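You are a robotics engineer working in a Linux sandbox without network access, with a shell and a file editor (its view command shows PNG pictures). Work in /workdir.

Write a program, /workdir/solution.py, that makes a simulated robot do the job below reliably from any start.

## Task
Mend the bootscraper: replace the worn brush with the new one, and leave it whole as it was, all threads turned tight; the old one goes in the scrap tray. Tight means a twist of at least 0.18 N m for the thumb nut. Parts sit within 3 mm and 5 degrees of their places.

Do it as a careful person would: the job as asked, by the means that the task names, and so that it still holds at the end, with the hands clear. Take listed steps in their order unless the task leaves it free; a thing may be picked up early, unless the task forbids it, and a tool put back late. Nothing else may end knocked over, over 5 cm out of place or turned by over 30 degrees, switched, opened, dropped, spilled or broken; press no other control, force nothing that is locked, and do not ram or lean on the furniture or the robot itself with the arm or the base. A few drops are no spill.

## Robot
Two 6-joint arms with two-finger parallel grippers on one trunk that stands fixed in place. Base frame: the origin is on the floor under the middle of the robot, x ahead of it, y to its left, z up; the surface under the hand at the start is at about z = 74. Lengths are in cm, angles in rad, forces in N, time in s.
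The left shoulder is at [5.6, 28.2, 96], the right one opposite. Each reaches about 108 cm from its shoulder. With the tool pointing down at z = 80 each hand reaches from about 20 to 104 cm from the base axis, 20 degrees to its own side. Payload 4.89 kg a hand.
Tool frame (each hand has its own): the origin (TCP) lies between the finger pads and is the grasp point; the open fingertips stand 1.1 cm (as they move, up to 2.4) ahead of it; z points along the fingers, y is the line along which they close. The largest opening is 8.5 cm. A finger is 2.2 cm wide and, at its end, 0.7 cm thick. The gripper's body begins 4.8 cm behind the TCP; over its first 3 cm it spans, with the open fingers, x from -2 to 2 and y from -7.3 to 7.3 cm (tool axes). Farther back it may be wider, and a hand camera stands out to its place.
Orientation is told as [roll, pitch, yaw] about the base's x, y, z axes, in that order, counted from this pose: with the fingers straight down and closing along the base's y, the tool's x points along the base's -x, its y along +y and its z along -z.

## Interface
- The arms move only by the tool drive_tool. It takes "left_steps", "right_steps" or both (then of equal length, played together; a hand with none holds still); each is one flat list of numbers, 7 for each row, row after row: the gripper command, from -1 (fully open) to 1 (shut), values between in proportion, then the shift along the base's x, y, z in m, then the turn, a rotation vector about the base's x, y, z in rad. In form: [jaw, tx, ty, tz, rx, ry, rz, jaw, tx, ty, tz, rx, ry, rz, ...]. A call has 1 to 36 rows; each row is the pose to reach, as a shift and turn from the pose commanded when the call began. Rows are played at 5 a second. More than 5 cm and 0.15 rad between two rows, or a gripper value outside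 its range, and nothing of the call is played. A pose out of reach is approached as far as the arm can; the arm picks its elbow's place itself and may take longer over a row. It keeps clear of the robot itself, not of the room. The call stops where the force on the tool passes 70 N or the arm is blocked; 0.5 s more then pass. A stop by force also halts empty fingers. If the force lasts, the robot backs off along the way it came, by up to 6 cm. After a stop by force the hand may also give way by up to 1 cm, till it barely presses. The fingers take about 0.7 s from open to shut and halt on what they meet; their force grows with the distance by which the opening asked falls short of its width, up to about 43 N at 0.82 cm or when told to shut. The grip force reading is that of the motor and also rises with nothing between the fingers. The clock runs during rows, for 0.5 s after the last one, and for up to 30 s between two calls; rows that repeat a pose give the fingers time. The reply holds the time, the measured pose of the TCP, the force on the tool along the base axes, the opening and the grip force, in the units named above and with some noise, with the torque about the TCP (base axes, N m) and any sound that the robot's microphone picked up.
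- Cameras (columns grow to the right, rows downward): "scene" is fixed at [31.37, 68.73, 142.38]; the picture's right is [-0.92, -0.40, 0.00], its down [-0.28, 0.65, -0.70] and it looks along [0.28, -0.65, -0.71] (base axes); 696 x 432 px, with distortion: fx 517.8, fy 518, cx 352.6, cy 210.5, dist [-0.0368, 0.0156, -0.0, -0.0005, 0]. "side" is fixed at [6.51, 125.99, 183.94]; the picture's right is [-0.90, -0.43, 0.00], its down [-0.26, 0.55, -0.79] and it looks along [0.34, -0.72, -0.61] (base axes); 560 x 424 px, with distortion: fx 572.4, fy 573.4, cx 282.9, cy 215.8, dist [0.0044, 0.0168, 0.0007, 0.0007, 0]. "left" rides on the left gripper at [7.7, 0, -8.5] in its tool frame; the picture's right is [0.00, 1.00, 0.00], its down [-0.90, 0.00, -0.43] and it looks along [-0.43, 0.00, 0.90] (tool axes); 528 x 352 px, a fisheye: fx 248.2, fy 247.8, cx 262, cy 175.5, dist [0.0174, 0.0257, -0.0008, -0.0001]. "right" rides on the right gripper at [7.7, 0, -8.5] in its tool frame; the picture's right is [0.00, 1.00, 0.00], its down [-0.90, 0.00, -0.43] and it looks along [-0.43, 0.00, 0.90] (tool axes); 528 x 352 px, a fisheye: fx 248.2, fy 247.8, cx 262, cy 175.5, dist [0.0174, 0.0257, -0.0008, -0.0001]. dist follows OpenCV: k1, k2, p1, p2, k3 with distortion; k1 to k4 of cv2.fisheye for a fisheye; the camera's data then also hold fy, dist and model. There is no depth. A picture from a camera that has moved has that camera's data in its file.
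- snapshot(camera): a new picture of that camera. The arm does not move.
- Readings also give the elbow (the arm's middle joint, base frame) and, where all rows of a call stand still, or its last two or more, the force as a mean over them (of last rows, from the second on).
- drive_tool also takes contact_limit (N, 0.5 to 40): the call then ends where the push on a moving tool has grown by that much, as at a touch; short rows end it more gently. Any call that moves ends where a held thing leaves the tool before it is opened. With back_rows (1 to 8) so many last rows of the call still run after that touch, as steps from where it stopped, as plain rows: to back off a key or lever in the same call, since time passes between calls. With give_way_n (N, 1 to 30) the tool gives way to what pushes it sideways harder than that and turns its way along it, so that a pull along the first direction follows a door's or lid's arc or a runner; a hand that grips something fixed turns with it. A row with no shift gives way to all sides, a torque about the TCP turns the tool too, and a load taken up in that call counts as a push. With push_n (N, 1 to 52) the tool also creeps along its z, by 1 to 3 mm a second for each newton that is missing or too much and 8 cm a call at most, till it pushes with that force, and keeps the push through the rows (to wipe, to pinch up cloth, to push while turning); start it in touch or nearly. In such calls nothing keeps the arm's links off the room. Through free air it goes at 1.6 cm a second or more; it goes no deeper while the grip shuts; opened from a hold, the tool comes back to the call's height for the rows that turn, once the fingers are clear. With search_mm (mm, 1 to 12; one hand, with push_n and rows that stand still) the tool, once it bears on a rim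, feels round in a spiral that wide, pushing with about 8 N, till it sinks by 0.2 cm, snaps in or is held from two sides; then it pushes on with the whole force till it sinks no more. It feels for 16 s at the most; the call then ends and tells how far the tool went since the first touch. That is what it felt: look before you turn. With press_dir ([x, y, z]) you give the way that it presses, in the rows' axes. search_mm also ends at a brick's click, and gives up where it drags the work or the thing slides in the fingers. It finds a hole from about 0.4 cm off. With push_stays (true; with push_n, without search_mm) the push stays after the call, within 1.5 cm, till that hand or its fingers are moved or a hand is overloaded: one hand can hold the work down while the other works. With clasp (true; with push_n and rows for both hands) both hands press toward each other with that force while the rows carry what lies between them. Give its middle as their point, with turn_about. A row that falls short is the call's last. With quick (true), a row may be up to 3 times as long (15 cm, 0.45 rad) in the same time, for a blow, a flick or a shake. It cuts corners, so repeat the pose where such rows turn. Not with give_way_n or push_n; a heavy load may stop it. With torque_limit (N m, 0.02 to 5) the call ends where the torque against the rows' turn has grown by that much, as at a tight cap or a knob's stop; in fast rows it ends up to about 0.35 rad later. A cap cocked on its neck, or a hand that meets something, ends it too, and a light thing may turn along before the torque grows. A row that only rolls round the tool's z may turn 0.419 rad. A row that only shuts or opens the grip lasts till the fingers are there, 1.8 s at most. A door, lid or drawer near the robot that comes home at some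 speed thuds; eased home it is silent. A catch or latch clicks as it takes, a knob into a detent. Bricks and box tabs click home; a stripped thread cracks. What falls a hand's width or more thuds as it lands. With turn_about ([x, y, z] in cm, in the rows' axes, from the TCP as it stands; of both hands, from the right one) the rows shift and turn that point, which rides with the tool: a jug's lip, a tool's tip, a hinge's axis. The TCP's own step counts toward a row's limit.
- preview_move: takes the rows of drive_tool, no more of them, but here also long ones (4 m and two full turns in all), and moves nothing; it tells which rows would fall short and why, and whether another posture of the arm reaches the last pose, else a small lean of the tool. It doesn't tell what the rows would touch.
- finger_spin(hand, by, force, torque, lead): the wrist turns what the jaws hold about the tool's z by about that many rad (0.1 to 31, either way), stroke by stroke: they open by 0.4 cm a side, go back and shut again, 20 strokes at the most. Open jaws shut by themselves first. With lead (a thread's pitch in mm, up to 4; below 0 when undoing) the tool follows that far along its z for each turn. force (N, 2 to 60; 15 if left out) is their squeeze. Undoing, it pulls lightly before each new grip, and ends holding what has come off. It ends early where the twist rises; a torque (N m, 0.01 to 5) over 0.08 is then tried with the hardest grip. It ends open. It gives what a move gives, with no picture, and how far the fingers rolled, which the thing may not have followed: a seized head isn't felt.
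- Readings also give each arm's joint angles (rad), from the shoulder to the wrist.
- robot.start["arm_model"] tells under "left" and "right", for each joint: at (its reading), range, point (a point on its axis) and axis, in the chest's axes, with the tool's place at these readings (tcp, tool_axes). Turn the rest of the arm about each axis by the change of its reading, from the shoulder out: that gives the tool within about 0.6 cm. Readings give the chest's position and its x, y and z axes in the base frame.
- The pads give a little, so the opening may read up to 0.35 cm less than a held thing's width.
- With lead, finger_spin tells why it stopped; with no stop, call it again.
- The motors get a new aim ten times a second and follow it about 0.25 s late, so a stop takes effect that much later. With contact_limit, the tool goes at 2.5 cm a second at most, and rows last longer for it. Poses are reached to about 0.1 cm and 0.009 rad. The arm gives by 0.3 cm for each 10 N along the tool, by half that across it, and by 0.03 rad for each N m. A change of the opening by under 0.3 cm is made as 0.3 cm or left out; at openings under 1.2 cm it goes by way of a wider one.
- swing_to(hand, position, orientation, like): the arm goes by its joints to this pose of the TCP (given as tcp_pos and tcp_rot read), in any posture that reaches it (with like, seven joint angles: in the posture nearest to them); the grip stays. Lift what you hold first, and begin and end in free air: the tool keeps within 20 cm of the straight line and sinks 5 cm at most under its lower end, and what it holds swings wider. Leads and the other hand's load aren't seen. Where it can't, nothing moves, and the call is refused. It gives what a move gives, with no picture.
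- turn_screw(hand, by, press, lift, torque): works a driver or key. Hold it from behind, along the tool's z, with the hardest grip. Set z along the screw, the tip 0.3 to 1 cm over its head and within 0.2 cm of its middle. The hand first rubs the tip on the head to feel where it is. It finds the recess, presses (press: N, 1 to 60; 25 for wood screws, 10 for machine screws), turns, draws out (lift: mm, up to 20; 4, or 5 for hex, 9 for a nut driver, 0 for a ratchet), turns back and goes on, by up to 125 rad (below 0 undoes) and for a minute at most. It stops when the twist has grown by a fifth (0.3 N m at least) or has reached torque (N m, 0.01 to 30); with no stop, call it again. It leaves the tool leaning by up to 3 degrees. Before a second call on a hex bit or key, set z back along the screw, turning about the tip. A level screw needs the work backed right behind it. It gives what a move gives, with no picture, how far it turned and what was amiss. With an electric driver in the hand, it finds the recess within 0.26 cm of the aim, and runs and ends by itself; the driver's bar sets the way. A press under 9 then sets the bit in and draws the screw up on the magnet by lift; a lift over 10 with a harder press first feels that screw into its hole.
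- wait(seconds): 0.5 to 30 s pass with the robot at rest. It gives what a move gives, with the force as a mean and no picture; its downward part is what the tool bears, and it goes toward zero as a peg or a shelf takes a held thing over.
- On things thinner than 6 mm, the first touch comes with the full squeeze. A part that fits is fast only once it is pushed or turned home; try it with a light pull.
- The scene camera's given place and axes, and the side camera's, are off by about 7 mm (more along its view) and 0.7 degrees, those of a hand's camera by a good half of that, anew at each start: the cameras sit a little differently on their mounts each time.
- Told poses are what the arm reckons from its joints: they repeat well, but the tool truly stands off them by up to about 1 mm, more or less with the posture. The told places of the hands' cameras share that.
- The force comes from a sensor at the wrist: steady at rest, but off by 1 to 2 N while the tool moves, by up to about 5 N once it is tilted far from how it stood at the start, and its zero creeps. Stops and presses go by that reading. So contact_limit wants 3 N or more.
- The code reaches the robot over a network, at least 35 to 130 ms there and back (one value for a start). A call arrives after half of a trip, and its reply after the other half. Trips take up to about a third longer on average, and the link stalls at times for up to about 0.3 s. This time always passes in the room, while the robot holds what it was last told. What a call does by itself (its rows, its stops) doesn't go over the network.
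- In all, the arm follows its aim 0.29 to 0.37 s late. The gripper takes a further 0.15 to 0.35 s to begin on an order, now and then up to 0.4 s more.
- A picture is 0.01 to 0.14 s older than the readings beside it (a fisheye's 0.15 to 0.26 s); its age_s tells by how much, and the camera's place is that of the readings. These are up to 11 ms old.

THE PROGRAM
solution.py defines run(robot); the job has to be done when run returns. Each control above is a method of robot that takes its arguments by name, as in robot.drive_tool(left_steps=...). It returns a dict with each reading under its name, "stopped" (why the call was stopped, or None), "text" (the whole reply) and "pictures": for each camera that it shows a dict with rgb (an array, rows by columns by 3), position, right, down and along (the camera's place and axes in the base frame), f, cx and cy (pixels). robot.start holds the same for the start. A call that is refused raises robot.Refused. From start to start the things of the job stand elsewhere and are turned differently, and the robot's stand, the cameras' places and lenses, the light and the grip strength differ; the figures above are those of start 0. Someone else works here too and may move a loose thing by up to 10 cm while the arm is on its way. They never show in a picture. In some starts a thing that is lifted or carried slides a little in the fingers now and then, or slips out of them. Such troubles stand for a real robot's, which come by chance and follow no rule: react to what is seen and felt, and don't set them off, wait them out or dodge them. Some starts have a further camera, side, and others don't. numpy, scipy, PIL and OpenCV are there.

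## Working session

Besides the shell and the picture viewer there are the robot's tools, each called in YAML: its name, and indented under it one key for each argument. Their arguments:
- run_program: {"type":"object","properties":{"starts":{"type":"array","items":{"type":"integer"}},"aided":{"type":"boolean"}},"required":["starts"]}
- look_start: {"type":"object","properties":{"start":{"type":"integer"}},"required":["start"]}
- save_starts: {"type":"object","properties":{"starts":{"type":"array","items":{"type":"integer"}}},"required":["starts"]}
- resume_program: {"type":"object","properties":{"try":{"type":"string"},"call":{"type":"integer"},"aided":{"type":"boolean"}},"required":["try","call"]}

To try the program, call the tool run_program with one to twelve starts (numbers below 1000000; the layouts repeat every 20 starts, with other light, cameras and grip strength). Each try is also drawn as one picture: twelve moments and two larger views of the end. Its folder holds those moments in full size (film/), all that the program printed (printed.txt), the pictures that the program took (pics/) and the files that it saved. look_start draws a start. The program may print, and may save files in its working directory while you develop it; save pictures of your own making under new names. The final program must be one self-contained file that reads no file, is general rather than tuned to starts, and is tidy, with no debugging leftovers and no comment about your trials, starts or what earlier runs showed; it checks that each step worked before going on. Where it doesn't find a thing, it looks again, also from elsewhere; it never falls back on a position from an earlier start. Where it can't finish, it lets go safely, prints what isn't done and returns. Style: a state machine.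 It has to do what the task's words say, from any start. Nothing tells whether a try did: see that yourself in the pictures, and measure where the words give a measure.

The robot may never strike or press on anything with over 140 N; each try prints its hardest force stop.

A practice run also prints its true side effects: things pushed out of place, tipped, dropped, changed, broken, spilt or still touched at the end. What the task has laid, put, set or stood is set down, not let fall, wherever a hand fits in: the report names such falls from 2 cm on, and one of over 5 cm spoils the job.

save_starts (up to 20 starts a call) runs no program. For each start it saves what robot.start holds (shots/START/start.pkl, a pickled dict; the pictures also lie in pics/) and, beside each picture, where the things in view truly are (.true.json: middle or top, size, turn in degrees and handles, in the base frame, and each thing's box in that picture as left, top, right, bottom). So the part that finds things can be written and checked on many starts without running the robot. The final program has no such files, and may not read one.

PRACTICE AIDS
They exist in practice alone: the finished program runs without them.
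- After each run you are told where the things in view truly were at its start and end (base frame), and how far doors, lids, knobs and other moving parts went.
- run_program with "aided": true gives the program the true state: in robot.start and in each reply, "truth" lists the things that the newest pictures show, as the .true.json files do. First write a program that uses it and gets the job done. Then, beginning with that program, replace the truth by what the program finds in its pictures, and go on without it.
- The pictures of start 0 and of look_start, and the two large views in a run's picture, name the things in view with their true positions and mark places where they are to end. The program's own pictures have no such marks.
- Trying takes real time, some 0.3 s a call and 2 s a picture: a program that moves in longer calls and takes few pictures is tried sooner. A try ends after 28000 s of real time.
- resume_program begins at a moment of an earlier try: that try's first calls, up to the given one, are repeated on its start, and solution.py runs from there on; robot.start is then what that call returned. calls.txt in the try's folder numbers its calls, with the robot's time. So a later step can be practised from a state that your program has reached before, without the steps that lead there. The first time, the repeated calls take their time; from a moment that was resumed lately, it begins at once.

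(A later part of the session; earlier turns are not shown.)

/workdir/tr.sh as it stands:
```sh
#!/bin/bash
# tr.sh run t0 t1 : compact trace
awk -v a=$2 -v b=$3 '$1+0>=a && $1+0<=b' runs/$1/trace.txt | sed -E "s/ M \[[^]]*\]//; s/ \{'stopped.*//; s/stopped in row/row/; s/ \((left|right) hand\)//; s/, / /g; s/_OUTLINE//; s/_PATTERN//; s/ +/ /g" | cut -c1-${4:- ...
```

run_program:
  starts: [124,125,126,127,128,129,130,131,132,133]
  aided: true

```text
start 124: the program ran to its end; ended at 776 s after 272 calls; force stops 0; side effects: none; picture: runs/027_start124/film.png
truly, at the start (base frame, cm): scraper frame middle [63.1, 0.4, 79.8], turned -81.0 degrees; new brush middle [59.6, -21.3, 76.6], turned 0.0 degrees; thumb nut middle [65.0, -11.0, 79.0], turned -81.0 degrees; worn brush middle [63.1, 0.4, 78.6], turned -81.0 degrees; scrap tray top [64.5, 27.8, 75.0], turned -1.0 degrees; scrap tray middle [64.5, 27.8, 75.9], turned -1.0 degrees; scraper kit board middle [64.2, 1.8, 74.3], turned -91.0 degrees; scraper leaflet middle [96.1, -0.6, 87.3], turned -82.0 degrees
truly, at the end (base frame, cm): scraper frame middle [63.1, 0.4, 79.8], turned -81.0 degrees; new brush middle [63.1, 0.3, 78.6], turned 99.0 degrees; thumb nut middle [64.9, -11.0, 79.0], turned 85.0 degrees; worn brush middle [64.3, 27.7, 77.0], turned -1.0 degrees; scrap tray top [64.5, 27.8, 75.0], turned -1.0 degrees; scrap tray middle [64.5, 27.8, 75.9], turned -1.0 degrees; scraper kit board middle [64.2, 1.8, 74.3], turned -91.0 degrees; scraper leaflet middle [96.1, -0.6, 87.3], turned -82.0 degrees
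361 INJECTED scrap_worn_brush [-6.63 0.02 5.33 | -0.1 -0.2 0.20]
477 INJECTED fit_new_brush [20.94 -3.99 5.25 | -0.2 0.0 162.22]
477 fit_new_brush: the right hand lost what it held
775 Done. The nut bears a twist of 0.25 N m without turning.

start 125: the program ran to its end; ended at 1052 s after 415 calls; force stops 0; side effects: none; picture: runs/027_start125/film.png
truly, at the start (base frame, cm): scraper frame middle [82.6, -6.3, 79.8], turned -85.0 degrees; new brush middle [74.5, -31.1, 76.6], turned -6.0 degrees; thumb nut middle [83.6, -17.8, 79.0], turned -85.0 degrees; worn brush middle [82.6, -6.3, 78.6], turned -85.0 degrees; scrap tray top [79.6, 17.4, 75.0], turned 0.0 degrees; scrap tray middle [79.6, 17.4, 75.9], turned 0.0 degrees
truly, at the end (base frame, cm): scraper frame middle [82.6, -6.3, 79.8], turned -85.0 degrees; new brush middle [82.6, -6.3, 78.6], turned 95.0 degrees; thumb nut middle [83.6, -17.8, 79.0], turned -100.0 degrees; worn brush middle [79.5, 17.4, 77.0], turned 0.0 degrees; scrap tray top [79.6, 17.4, 75.0], turned 0.0 degrees; scrap tray middle [79.6, 17.4, 75.9], turned 0.0 degrees
428 INJECTED scrap_worn_brush [-8.55 0.00 5.36 | -0.2 -0.2 0.25]
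545 INJECTED fit_new_brush [13.34 0.05 5.30 | 0.0 -0.0 179.76]
545 fit_new_brush: the right hand lost what it held
626 fit_new_brush: the right hand didn't get its grip
651 fit_new_brush: the right hand lost what it held
1051 Done. The nut bears a twist of 0.25 N m without turning.

start 126: the program ran to its end; ended at 787 s after 241 calls; force stops 0; side effects: none; picture: runs/027_start126/film.png
truly, at the start (base frame, cm): scraper frame middle [58.4, -6.8, 79.8], turned -81.0 degrees; new brush middle [57.1, -26.9, 76.6], turned -2.0 degrees; thumb nut middle [60.3, -18.2, 79.0], turned -81.0 degrees; worn brush middle [58.4, -6.8, 78.6], turned -81.0 degrees; scrap tray top [58.6, 24.1, 75.0], turned -2.0 degrees; scrap tray middle [58.6, 24.1, 75.9], turned -2.0 degrees; scraper kit board middle [57.8, -1.9, 74.3], turned -92.0 degrees; scraper leaflet middle [89.2, 7.0, 87.3], turned -100.0 degrees
truly, at the end (base frame, cm): scraper frame middle [58.4, -6.8, 79.8], turned -81.0 degrees; new brush middle [58.4, -6.8, 78.6], turned 99.0 degrees; thumb nut middle [60.2, -18.2, 79.0], turned -89.0 degrees; worn brush middle [58.5, 24.1, 77.0], turned -1.0 degrees; scrap tray top [58.6, 24.1, 75.0], turned -2.0 degrees; scrap tray middle [58.6, 24.1, 75.9], turned -2.0 degrees; scraper kit board middle [57.9, -1.9, 74.3], turned -92.0 degrees; scraper leaflet middle [89.2, 7.0, 87.3], turned -100.0 degrees
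355 INJECTED scrap_worn_brush [-6.70 -0.03 5.31 | -0.0 0.1 -0.28]
447 INJECTED fit_new_brush [19.58 -4.55 -0.14 | -0.2 0.8 79.21]
786 Done. The nut bears a twist of 0.25 N m without turning.

start 127: the program ran to its end; ended at 770 s after 272 calls; force stops 0; side effects: none; picture: runs/027_start127/film.png
truly, at the start (base frame, cm): scraper frame middle [58.1, -6.2, 79.8], turned -92.0 degrees; new brush middle [54.1, -31.3, 76.6], turned -172.0 degrees; thumb nut middle [57.7, -17.7, 79.0], turned -92.0 degrees; worn brush middle [58.1, -6.2, 78.6], turned -92.0 degrees; scrap tray top [61.1, 25.9, 75.0], turned 0.0 degrees; scrap tray middle [61.1, 25.9, 75.9], turned 0.0 degrees; scraper kit board middle [60.9, -0.1, 74.3], turned -90.0 degrees; scraper leaflet middle [90.7, -7.8, 87.3], turned -86.0 degrees
truly, at the end (base frame, cm): scraper frame middle [58.2, -6.2, 79.8], turned -92.0 degrees; new brush middle [58.3, -6.3, 78.6], turned -92.0 degrees; thumb nut middle [57.7, -17.7, 79.0], turned 72.0 degrees; worn brush middle [61.0, 25.8, 77.0], turned -1.0 degrees; scrap tray top [61.2, 25.9, 75.0], turned 0.0 degrees; scrap tray middle [61.2, 25.9, 75.9], turned 0.0 degrees; scraper kit board middle [60.9, -0.1, 74.3], turned -90.0 degrees; scraper leaflet middle [90.7, -7.8, 87.3], turned -86.0 degrees
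364 INJECTED scrap_worn_brush [-6.67 0.04 5.31 | -0.0 -0.2 -0.13]
467 INJECTED fit_new_brush [19.04 -2.49 5.31 | -0.1 -0.2 168.36]
467 fit_new_brush: the right hand lost what it held
769 Done. The nut bears a twist of 0.25 N m without turning.

start 128: the program ran to its end; ended at 849 s after 316 calls; force stops 0; side effects: none; picture: runs/027_start128/film.png
truly, at the start (base frame, cm): scraper frame middle [50.8, -14.9, 79.8], turned -90.0 degrees; new brush middle [48.9, -39.7, 76.6], turned 29.0 degrees; thumb nut middle [50.8, -26.4, 79.0], turned -90.0 degrees; worn brush middle [50.8, -14.9, 78.6], turned -90.0 degrees; scrap tray top [53.5, 13.1, 75.0], turned 2.0 degrees; scrap tray middle [53.5, 13.1, 75.9], turned 2.0 degrees; scraper kit board middle [54.6, -12.9, 74.3], turned -88.0 degrees; scraper leaflet middle [85.9, -10.1, 87.3], turned -88.0 degrees
truly, at the end (base frame, cm): scraper frame middle [50.8, -14.9, 79.8], turned -90.0 degrees; new brush middle [50.8, -15.0, 78.6], turned 90.0 degrees; thumb nut middle [50.8, -26.4, 79.0], turned -103.0 degrees; worn brush middle [53.4, 12.9, 77.0], turned 2.0 degrees; scrap tray top [53.5, 13.1, 75.0], turned 2.0 degrees; scrap tray middle [53.5, 13.1, 75.9], turned 2.0 degrees; scraper kit board middle [54.6, -12.9, 74.3], turned -88.0 degrees; scraper leaflet middle [85.9, -10.1, 87.3], turned -88.0 degrees
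353 INJECTED scrap_worn_brush [-9.53 0.05 5.31 | -0.1 0.1 -0.07]
455 INJECTED fit_new_brush [19.88 -3.17 5.30 | 0.0 0.1 165.44]
455 fit_new_brush: the right hand lost what it held
848 Done. The nut bears a twist of 0.25 N m without turning.

start 129: the program ran to its end; ended at 799 s after 280 calls; force stops 0; side effects: none; picture: runs/027_start129/film.png
truly, at the start (base frame, cm): scraper frame middle [73.2, -3.1, 79.8], turned -92.0 degrees; new brush middle [72.4, -36.6, 76.6], turned 38.0 degrees; thumb nut middle [72.8, -14.6, 79.0], turned -92.0 degrees; worn brush middle [73.2, -3.1, 78.6], turned -92.0 degrees; scrap tray top [70.7, 18.9, 75.0], turned -3.0 degrees; scrap tray middle [70.7, 18.9, 75.9], turned -3.0 degrees; scraper kit board middle [69.5, -7.0, 74.3], turned -93.0 degrees
truly, at the end (base frame, cm): scraper frame middle [73.2, -3.1, 79.8], turned -91.0 degrees; new brush middle [73.3, -3.1, 78.6], turned 88.0 degrees; thumb nut middle [72.9, -14.6, 79.0], turned -110.0 degrees; worn brush middle [70.5, 18.9, 77.0], turned -3.0 degrees; scrap tray top [70.7, 18.9, 75.0], turned -3.0 degrees; scrap tray middle [70.7, 18.9, 75.9], turned -3.0 degrees; scraper kit board middle [69.5, -7.0, 74.3], turned -93.0 degrees
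354 INJECTED scrap_worn_brush [-7.63 0.05 5.33 | -0.0 -0.3 0.11]
467 INJECTED fit_new_brush [14.30 0.02 5.25 | 0.1 0.2 179.92]
467 fit_new_brush: the right hand lost what it held
799 Done. The nut bears a twist of 0.25 N m without turning.

start 130: the program ran to its end; ended at 913 s after 283 calls; force stops 0; side effects: none; picture: runs/027_start130/film.png
truly, at the start (base frame, cm): scraper frame middle [63.8, -7.0, 79.8], turned -85.0 degrees; new brush middle [65.4, -36.4, 76.6], turned -174.0 degrees; thumb nut middle [64.9, -18.5, 79.0], turned -85.0 degrees; worn brush middle [63.8, -7.0, 78.6], turned -85.0 degrees; scrap tray top [66.6, 23.9, 75.0], turned 2.0 degrees; scrap tray middle [66.6, 23.9, 75.9], turned 2.0 degrees; scraper kit board middle [67.7, -2.1, 74.3], turned -88.0 degrees
truly, at the end (base frame, cm): scraper frame middle [63.8, -7.1, 79.8], turned -85.0 degrees; new brush middle [63.9, -7.1, 78.6], turned -85.0 degrees; thumb nut middle [64.9, -18.5, 79.0], turned 72.0 degrees; worn brush middle [66.6, 23.3, 77.0], turned 3.0 degrees; scrap tray top [66.6, 23.9, 75.0], turned 2.0 degrees; scrap tray middle [66.6, 23.9, 75.9], turned 2.0 degrees; scraper kit board middle [67.7, -2.1, 74.3], turned -88.0 degrees
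486 INJECTED scrap_worn_brush [-10.52 0.01 5.31 | -0.1 0.2 -0.14]
602 INJECTED fit_new_brush [14.30 0.02 5.31 | 0.0 -0.0 179.95]
602 fit_new_brush: the right hand lost what it held
912 Done. The nut bears a twist of 0.25 N m without turning.

start 131: the program ran to its end; ended at 753 s after 268 calls; force stops 0; side effects: none; picture: runs/027_start131/film.png
truly, at the start (base frame, cm): scraper frame middle [66.0, -9.6, 79.8], turned -85.0 degrees; new brush middle [67.1, -38.3, 76.6], turned -145.0 degrees; thumb nut middle [67.0, -21.0, 79.0], turned -85.0 degrees; worn brush middle [66.0, -9.6, 78.6], turned -85.0 degrees; scrap tray top [68.9, 21.8, 75.0], turned 0.0 degrees; scrap tray middle [68.9, 21.8, 75.9], turned 0.0 degrees; scraper kit board middle [69.0, -4.2, 74.3], turned -90.0 degrees
truly, at the end (base frame, cm): scraper frame middle [66.0, -9.5, 79.8], turned -85.0 degrees; new brush middle [66.1, -9.5, 78.6], turned -85.0 degrees; thumb nut middle [67.0, -21.0, 79.0], turned -99.0 degrees; worn brush middle [68.8, 21.8, 77.0], turned 0.0 degrees; scrap tray top [68.9, 21.8, 75.0], turned 0.0 degrees; scrap tray middle [68.9, 21.8, 75.9], turned 0.0 degrees; scraper kit board middle [69.0, -4.2, 74.3], turned -90.0 degrees
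344 INJECTED scrap_worn_brush [-9.56 0.07 5.31 | 0.1 -0.1 0.12]
440 INJECTED fit_new_brush [20.86 -4.00 5.28 | -0.1 -0.0 162.14]
440 fit_new_brush: the right hand lost what it held
753 Done. The nut bears a twist of 0.25 N m without turning.

start 132: the program ran to its end; ended at 1345 s after 775 calls; force stops 0; side effects: none; picture: runs/027_start132/film.png
truly, at the start (base frame, cm): scraper frame middle [58.3, -4.5, 79.8], turned -91.0 degrees; new brush middle [58.6, -35.4, 76.6], turned -153.0 degrees; thumb nut middle [58.1, -16.0, 79.0], turned -91.0 degrees; worn brush middle [58.3, -4.5, 78.6], turned -91.0 degrees; scrap tray top [62.7, 17.9, 75.0], turned 1.0 degrees; scrap tray middle [62.7, 17.9, 75.9], turned 1.0 degrees; scraper kit board middle [63.2, -8.1, 74.3], turned -89.0 degrees
truly, at the end (base frame, cm): scraper frame middle [58.3, -4.5, 79.8], turned -91.0 degrees; new brush middle [58.3, -4.5, 78.6], turned -91.0 degrees; thumb nut middle [52.8, -17.4, 78.0], turned 122.0 degrees; worn brush middle [62.8, 17.3, 77.0], turned 3.0 degrees; scrap tray top [62.7, 17.9, 75.0], turned 1.0 degrees; scrap tray middle [62.7, 17.9, 75.9], turned 1.0 degrees; scraper kit board middle [63.2, -8.1, 74.3], turned -89.0 degrees
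393 INJECTED scrap_worn_brush [-4.78 -0.03 5.35 | -0.2 0.1 -0.17]
417 scrap_worn_brush: the worn brush droops too far
421 let_go: the left hand lost what it held
466 fit_new_brush: the new brush isn't where it was
522 INJECTED fit_new_brush [22.31 -0.01 5.33 | 0.2 -0.1 179.96]
522 fit_new_brush: the right hand lost what it held
634 start_nut: the right hand lost what it held
699 look_at_nut_to_fit: the nut wasn't found
763 look_at_nut_to_fit: the nut wasn't found
827 look_at_nut_to_fit: the nut wasn't found
890 look_at_nut_to_fit: the nut wasn't found
954 look_at_nut_to_fit: the nut wasn't found
1017 look_at_nut_to_fit: the nut wasn't found
1081 look_at_nut_to_fit: the nut wasn't found
1144 look_at_nut_to_fit: the nut wasn't found
1208 look_at_nut_to_fit: the nut wasn't found
1272 look_at_nut_to_fit: the nut wasn't found
1335 look_at_nut_to_fit: the nut wasn't found
1344 Not done: the nut isn't tightened on the new brush

start 133: the program ran to its end; ended at 903 s after 369 calls; force stops 0; side effects: none; picture: runs/027_start133/film.png
truly, at the start (base frame, cm): scraper frame middle [53.9, -6.6, 79.8], turned -74.0 degrees; new brush middle [53.1, -35.3, 76.6], turned 20.0 degrees; thumb nut middle [57.1, -17.6, 79.0], turned -74.0 degrees; worn brush middle [53.9, -6.6, 78.6], turned -74.0 degrees; scrap tray top [52.3, 22.0, 75.0], turned 4.0 degrees; scrap tray middle [52.3, 22.0, 75.9], turned 4.0 degrees; scraper kit board middle [54.0, -4.0, 74.3], turned -86.0 degrees; scraper leaflet middle [84.9, 3.8, 87.3], turned -87.0 degrees
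truly, at the end (base frame, cm): scraper frame middle [53.9, -6.5, 79.8], turned -73.0 degrees; new brush middle [53.9, -6.6, 78.6], turned 107.0 degrees; thumb nut middle [57.4, -17.5, 79.0], turned -86.0 degrees; worn brush middle [52.3, 21.7, 77.0], turned 3.0 degrees; scrap tray top [52.3, 22.0, 75.0], turned 4.0 degrees; scrap tray middle [52.3, 22.0, 75.9], turned 4.0 degrees; scraper kit board middle [54.0, -4.0, 74.3], turned -86.0 degrees; scraper leaflet middle [84.9, 3.8, 87.3], turned -87.0 degrees
339 INJECTED scrap_worn_brush [-5.73 0.06 5.32 | 0.1 -0.1 -0.00]
361 scrap_worn_brush: the worn brush droops too far
422 fit_new_brush: the right hand lost what it held
485 INJECTED fit_new_brush [13.29 -0.06 5.26 | 0.2 -0.2 -179.70]
485 fit_new_brush: the right hand lost what it held
515 fit_new_brush: the new brush isn't where it was
541 fit_new_brush: the right hand lost what it held
903 Done. The nut bears a twist of 0.25 N m without turning.
```

```bash
cd /workdir && ./tr.sh 027_start132 620 660 190 | cut -c1-150; echo; ./tr.sh 027_start125 546 720 190 | grep -E "TRUTH new|hold|PRINT|>>|drive r 3 |left the" | grep -v "w 8.5" | cut -c1-150
```

```text
 622.3 #267 drive r 9 co6 [51.91 -16.81 82.22] [-0.004 0.0 1.55] F [-0.4 0.1 0.0] w 4.24 0.2 
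 623.4 look 71 right [51.91 -16.81 82.22 | -0.2 0.0 88.81]
 623.4 search NUT 0.96 [51.78 -16.92 78.20 | 0.0 0.0 78.47]
 623.4 best NUT 1.00 n1 [51.88 -16.65 78.07 | -0.3 0.2 78.47] moved [0.16 0.03 -0.13 | -0.3 0.2 -0.00]
 626.6 #270 drive r 12 co5 [51.89 -16.66 79.23] [-0.004 0.0 1.55] F [-0.5 0.3 -0.3] w 4.24 0.0 
 626.6 >> start_nut
 628.5 #271 drive r 3 [51.9 -16.66 79.23] [-0.004 0.0 1.55] F [-0.3 0.3 -0.1] w 2.64 33.4 
 628.5 > carry_nut [58.03 -15.98 79.80 | -0.0 -0.0 88.84]
 631.0 #272 drive r 9 co12 [51.86 -16.67 82.88] [-0.004 0.0 1.55] F [0.0 0.3 -1.1] w 2.64 33.8 
 632.1 TRUTH thumb nut [51.9 -16.8 81.1] 40.0 0
 632.1 look 72 right [51.86 -16.67 82.87 | -0.2 0.0 88.81]
 632.1 search NUT 0.70 [51.36 -17.27 81.88 | 0.0 0.0 88.81]
 632.1 best NUT 0.83 n9 [51.85 -16.75 81.86 | -0.1 -0.1 88.81] moved [-0.08 0.01 -0.02 | 0.2 -0.1 0.00]
 634.8 #275 drive r 9 co6 [55.92 -16.17 82.91] [-0.002 0.0 1.55] F [-0.7 -0.6 0.2] w 0.0 25.9 row 6: the held thing left the tool
 634.8 PRINT start_nut: the right hand lost what it held
 636.5 #276 drive r 3 [55.94 -16.19 82.91] [-0.002 0.0 1.55] F [-0.7 -0.4 0.1] w 1.48 0.2 
 636.5 >> look_at_nut_to_fit
 636.5 > find right nut
 638.0 #277 drive r 4 [55.89 -16.22 89.53] [-0.002 0.0 1.55] F [-0.3 -0.4 -0.5] w 1.48 0.0 
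 639.5 #278 drive r 4 [55.8 -20.25 99.03] [0.0 0.005 1.55] F [0.0 0.2 -0.6] w 8.52 0.1 
 640.6 TRUTH thumb nut [52.8 -17.4 78.0] 122.0 90
 640.6 look 73 right [55.80 -20.24 99.03 | 0.0 0.3 88.81]
 640.6 search NUT 0.93 [52.91 -17.45 78.20 | 0.0 0.0 88.84]
 641.8 #281 drive r 2 [52.82 -21.45 99.03] [0.002 -0.002 1.55] F [0.0 -0.3 -0.4] w 8.52 0.1 
 642.9 look 74 right [52.82 -21.45 99.01 | 0.2 -0.1 88.81]
 642.9 search NUT 0.91 [52.91 -17.45 78.20 | 0.0 0.0 88.84]
 642.9 best NUT 0.53 n7 [52.45 -17.57 78.20 | 0.0 -0.0 97.34] moved [-0.13 0.45 0.00 | 0.0 -0.0 8.50]
 644.4 #284 drive r 2 [55.79 -20.22 98.94] [0.003 -0.002 1.55] F [-0.6 0.2 -0.3] w 8.52 0.1 
 645.5 look 75 right [55.79 -20.24 98.96 | 0.2 -0.1 88.81]
 645.5 search NUT 0.91 [52.71 -17.45 78.20 | 0.0 0.0 88.84]
 646.7 #287 drive r 2 [52.67 -21.45 99.0] [0.002 -0.002 1.55] F [-0.3 0.2 -0.2] w 8.52 0.1 
 647.7 look 76 right [52.62 -21.47 98.96 | 0.2 -0.1 88.81]
 647.7 search NUT 0.89 [52.71 -17.45 78.20 | 0.0 0.0 88.84]
 647.7 best NUT 0.52 n7 [52.56 -17.60 78.20 | 0.0 -0.0 89.19] moved [-0.15 0.15 0.00 | 0.0 -0.0 0.34]
 651.9 #290 drive r 15 [51.89 -16.16 105.99] [-0.007 0.0 -0.024] F [-0.2 -0.1 -0.8] w 8.52 0.1 
 652.9 look 77 right [51.89 -16.17 106.00 | -0.4 0.0 -1.32]
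 652.9 search NUT 0.83 [41.91 -39.25 78.20 | 0.0 0.0 88.84]
 656.8 #293 drive r 15 [41.8 -43.2 99.04] [0.0 -0.002 1.548] F [0.2 -0.1 -0.2] w 8.52 0.1 
 657.8 look 78 right [41.81 -43.19 99.03 | 0.0 -0.1 88.69]
 657.8 search NUT 0.15 [33.91 -45.45 78.20 | 0.0 0.0 88.84]

 547.6 #214 drive r 3 [84.74 -28.35 82.79] [0.0 0.003 1.661] F [0.3 0.7 -0.3] w 1.48 0.1 
 547.6 >> look_at_new_brush
 552.7 TRUTH new brush [86.4 -19.4 79.5] 80.0 42
 607.5 >> fit_new_brush
 623.6 #257 drive r 3 [84.22 -27.91 78.9] [-0.004 -0.014 1.4] F [2.1 -0.2 4.6] w 3.56 39.5 
 626.1 #258 drive r 3 [84.19 -27.89 78.87] [-0.004 -0.018 1.4] F [0.1 0.5 0.5] w 5.6 0.1 
 626.1 PRINT fit_new_brush: the right hand didn't get its grip
 626.1 >> look_at_new_brush
 631.5 TRUTH new brush [86.5 -19.1 78.6] 85.0 95
 633.1 #263 drive r 3 [82.88 -8.65 91.55] [0.002 -0.002 1.665] F [0.5 0.2 0.8] w 8.48 0.1 
 637.7 >> fit_new_brush
 649.7 #274 drive r 3 [84.73 -27.85 81.81] [0.049 -0.003 1.49] F [0.3 0.6 0.1] w 1.6 40.9 
 651.4 #275 drive r 11 co8 [84.77 -27.82 83.79] [0.049 -0.003 1.49] F [-0.5 0.9 -0.1] w 0.0 33.4 row 6: the held thing left the tool
 651.4 PRINT fit_new_brush: the right hand lost what it held
 653.3 #276 drive r 3 [84.78 -27.81 83.8] [0.049 -0.003 1.49] F [-0.5 0.9 -0.3] w 1.48 0.2 
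 653.3 >> look_at_new_brush
 654.7 #277 drive r 3 [84.82 -27.8 89.52] [0.049 -0.003 1.49] F [0.7 1.2 -0.6] w 1.48 0.1 
 659.7 #281 drive r 3 [82.89 -8.6 91.52] [0.002 0.002 1.665] F [0.1 0.5 -0.3] w 8.48 0.1 
 664.3 >> fit_new_brush
 675.6 #292 drive r 3 [84.85 -27.86 81.75] [0.063 0.002 1.487] F [-0.6 0.7 -0.4] w 1.6 40.8 
 679.6 TRUTH new brush [86.7 -19.1 82.2] 86.0 94
 679.6 hold [8.77 -0.01 -3.38 | -0.0 0.5 -0.03]
 679.6 >> lay_new_brush_flat
 687.5 TRUTH new brush [85.2 -24.7 88.9] 67.0 91
 687.5 hold [8.77 -0.01 -3.38 | -0.0 0.5 -0.03]
 693.0 TRUTH new brush [83.9 -31.9 88.9] 32.0 91
 693.0 hold [8.77 -0.01 -3.38 | -0.0 0.5 -0.03]
 698.7 TRUTH new brush [85.4 -35.4 86.1] 6.0 90
 698.7 hold [8.77 -0.01 -3.38 | -0.0 0.5 -0.03]
 702.9 TRUTH new brush [85.4 -35.4 82.2] 6.0 90
 702.9 hold [8.77 -0.01 -3.38 | -0.0 0.5 -0.03]
 714.3 #312 drive r 3 [76.22 -32.35 78.28] [-0.97 -0.035 0.103] F [-0.6 1.1 -1.3] w 3.12 0.6 
 716.6 >> look_at_new_brush
```

```bash
cd /workdir && for r in 017_start42 017_start44 017_start47 020_start102 021_start122; do echo $r; grep -E "TRUTH thumb|INJECTED drop in (lay|start)|nut.*lost" runs/$r/trace.txt | cut -c1-110 | tail -7; done
```

```text
017_start42
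   6.8      TRUTH thumb nut [58.4, -20.5, 79.0] -93.0 0
 274.9      TRUTH thumb nut [58.4, -20.5, 80.9] -24.0 1
 280.3 PRINT INJECTED drop in lay_nut_aside at [11.52 -0.57 6.76 | -0.1 -0.1 -117.18] w 0.0
 280.3 PRINT lay_nut_aside: the right hand lost what it held
 291.8      TRUTH thumb nut [57.3, -20.8, 79.4] -44.0 52
017_start44
 302.6 PRINT INJECTED drop in lay_nut_aside at [12.31 -5.63 6.40 | -0.1 -0.1 -173.69] w 0.0
 302.6 PRINT lay_nut_aside: the right hand lost what it held
 308.6      TRUTH thumb nut [59.6, -12.7, 77.4] 103.0 0
 631.3      TRUTH thumb nut [59.6, -12.8, 80.9] 104.0 1
 636.2 PRINT INJECTED drop in start_nut at [12.11 -4.66 6.60 | -0.2 0.2 -179.85] w 0.0
 636.2 PRINT start_nut: the right hand lost what it held
 642.9      TRUTH thumb nut [60.0, -10.4, 78.0] -82.0 90
017_start47
 403.7 PRINT lay_nut_aside: the right hand lost what it held
 410.2      TRUTH thumb nut [51.4, -18.2, 77.4] -5.0 0
 961.1      TRUTH thumb nut [51.3, -18.2, 81.1] -5.0 0
 967.0 PRINT INJECTED drop in start_nut at [11.77 -2.68 6.33 | -0.2 0.1 179.95] w 0.0
 967.0 PRINT start_nut: the right hand lost what it held
 973.4      TRUTH thumb nut [51.6, -17.9, 77.4] -173.0 180
1158.9      TRUTH thumb nut [51.6, -17.9, 81.1] -172.0 180
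020_start102
 352.4      TRUTH thumb nut [58.4, -20.5, 79.7] 113.0 0
 407.6      TRUTH thumb nut [58.3, -20.5, 81.2] 126.0 0
 412.4      TRUTH thumb nut [52.1, -21.0, 81.1] 56.0 0
 427.7      TRUTH thumb nut [52.1, -21.0, 77.4] 56.0 0
 630.9      TRUTH thumb nut [52.1, -21.0, 81.0] 56.0 0
 635.7      TRUTH thumb nut [58.3, -20.6, 81.0] 56.0 0
 828.4      TRUTH thumb nut [58.4, -20.5, 79.0] 40.0 0
021_start122
   6.8      TRUTH thumb nut [58.4, -20.5, 79.0] -93.0 0
 334.1      TRUTH thumb nut [58.3, -20.5, 80.8] 139.0 1
 337.9 PRINT lay_nut_aside: the right hand lost what it held
 344.2      TRUTH thumb nut [52.9, -21.3, 77.4] 81.0 0
 548.1      TRUTH thumb nut [52.8, -21.3, 81.1] 79.0 0
 552.8      TRUTH thumb nut [58.4, -20.8, 81.3] 79.0 0
 729.0      TRUTH thumb nut [58.3, -20.6, 79.0] 62.0 0
```

```bash
cd /workdir && ls && wc -l src/*.py && cat build.sh && cat src/10_base.py
```

```text
build.sh
dev
pics
runs
shots
solution.py
src
start0
tr.sh
v
  151 src/10_base.py
  417 src/20_vision.py
  172 src/30_arm.py
  601 src/40_task.py
 1341 total
#!/bin/bash
# ./build.sh [dev files...]
cd /workdir
python3 - "$@" <<'PY'
import sys,glob
s='\n\n\n'.join(open(f).read().strip('\n') for f in sorted(glob.glob('src/*.py')))+'\n'
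for f in sys.argv[1:]: s+=open(f).read()
open('solution.py','w').write(s)
PY
python3 -c "import solution" && wc -l solution.py; rm -f trace.txt; rm -rf __pycache__
"""Mend the bootscraper: swap its worn brush for the new one.

A state machine. The hand cameras find the parts by their colours and
outlines, and calibrate their own mounts on the scraper's board. Every state
checks its result and names the next state. Lengths are in cm, angles in rad.
"""
from collections import Counter, namedtuple
from itertools import cycle
from operator import attrgetter, itemgetter

import cv2
import numpy as np
from scipy.optimize import least_squares
from scipy.spatial.transform import Rotation

# The kit's measures.
TABLE_Z = 74.0
MAT = 0.6
BOARD_LENGTH, BOARD_WIDTH, BOARD_HEIGHT, BOARD_BEVEL = 30.0, 18.0, 2.0, 0.17
WALL_END, WALL_INSIDE, WALL_OUTSIDE, WALL_HEIGHT = 6.3, 4.6, 8.6, 8.5
HOLE_AT, HOLE_RADIUS = 11.5, 0.475
STUD_HEIGHT, PIN_HEIGHT = 2.7, 1.4
BRUSH_LENGTH, BRUSH_WIDTH, BRUSH_BACK = 26.0, 4.0, 1.6
BRISTLE_END, BRISTLE_HEIGHT = 7.0, 2.4
NUT_RADIUS, NUT_BORE, NUT_HEIGHT = 1.38, 0.45, 1.6
TRAY_LENGTH, TRAY_WIDTH, TRAY_HEIGHT, TRAY_FLOOR = 29.0, 10.5, 2.6, 0.4
THREAD_PITCH_MM = 1.25

# The robot's measures.
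TOOL_DOWN = np.diag([-1.0, 1.0, -1.0])
FULL_OPENING = 8.51
WRIST_ABOVE, WRIST_BEHIND, WRIST_ASIDE = 24.2, 10.0, 13.3
ARM_STRETCH, WRIST_RANGE = 80.8, 2.9

UP = np.array([0.0, 0.0, 1.0])


def wrap(angle):
    return (angle + np.pi) % (2 * np.pi) - np.pi


def heading(yaw):
    return np.array([np.cos(yaw), np.sin(yaw), 0.0])


def turn(angles):
    """The rotation matrix of [roll, pitch, yaw]."""
    return Rotation.from_euler("xyz", angles).as_matrix()


def ramp(value, zero, one):
    return np.clip((value - zero) / (one - zero), 0.0, 1.0)


def at_height(point, z):
    return np.array([point[0], point[1], z])


def apart(a, b):
    """The distance between two points, seen from above."""
    return float(np.hypot(a[0] - b[0], a[1] - b[1]))


def fingertip(opening):
    """How far the fingertips stand ahead of the TCP."""
    return float(np.interp(opening, [0, 2.9, 4.25, 5.9, 8.5],
                           [2.37, 2.34, 2.18, 1.88, 1.05]))


class Pose:
    """A place and an orientation: of a hand, its TCP; of a thing, the middle of its top face."""

    def __init__(self, origin, yaw=0.0, pitch=0.0, roll=0.0):
        self.origin = np.array(origin, float)
        self.yaw, self.pitch, self.roll = float(yaw), float(pitch), float(roll)
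        self.axes = turn([roll, pitch, yaw])

    @classmethod
    def from_vector(cls, v):
        return cls(v[:3], v[5], v[4], v[3])

    @classmethod
    def from_axes(cls, origin, axes):
        return cls.from_vector([*origin, *Rotation.from_matrix(axes).as_euler("xyz")])

    @property
    def vector(self):
        return np.array([*self.origin, self.roll, self.pitch, self.yaw])

    @property
    def tilt(self):
        return float(np.arccos(np.clip(self.axes[2, 2], -1, 1)))

    @property
    def inverse(self):
        return Pose.from_axes(self.to_own([0, 0, 0]), self.axes.T)

    def __matmul__(self, inner):
        """The pose that inner describes in this pose's own frame."""
        return Pose.from_axes(self.to_base(inner.origin), self.axes @ inner.axes)

    def raised(self, height):
        return Pose(self.origin + height * UP, self.yaw, self.pitch, self.roll)

    def levelled(self, z=None):
        return Pose(self.origin if z is None else at_height(self.origin, z), self.yaw)

    def to_base(self, points):
        return self.origin + np.asarray(points, float) @ self.axes.T

    def to_own(self, points):
        return (np.asarray(points, float) - self.origin) @ self.axes

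    def reversed(self):
        """The same place, counted from the other end."""
        return Pose(self.origin, wrap(self.yaw + np.pi), -self.pitch, -self.roll)

    def facing(self, yaw):
        """This pose or its reverse, whichever points more nearly along yaw."""
        return self if np.cos(self.yaw - yaw) >= 0 else self.reversed()


def leaning(roll):
    """A brush that is rolled about its length, seen from a flat one with the same middle line and lowest point."""
    rolled = Pose([0, 0, 0], roll=roll)
    sag = np.abs(rolled.axes[2]) @ [0, BRUSH_WIDTH / 2, BRUSH_BACK / 2]
    return Pose((sag - BRUSH_BACK) * UP, roll=roll) @ Pose(BRUSH_BACK / 2 * UP)


def unrolled(brush):
    return brush @ leaning(brush.roll).inverse


def on_its_side(brush):
    return abs(brush.roll) > 0.9


def flank(brush):
    """The upper flank of a rolled brush, in the brush's own frame."""
    side = np.sign(brush.roll)
    return Pose([0, side * BRUSH_WIDTH / 2, -BRUSH_BACK / 2], roll=-side * np.pi / 2)


def path_through(poses, step, turn_step=0.12):
    """The poses after the first, with as many between them as such steps need."""
    path = []
    for start, end in zip(poses, poses[1:]):
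        change = end.vector - start.vector
        count = int(max(np.linalg.norm(change[:3]) / step, np.linalg.norm(change[3:]) / turn_step)) + 1
        path += [Pose.from_vector(start.vector + change * (k + 1) / count) for k in range(count)]
    return path
```

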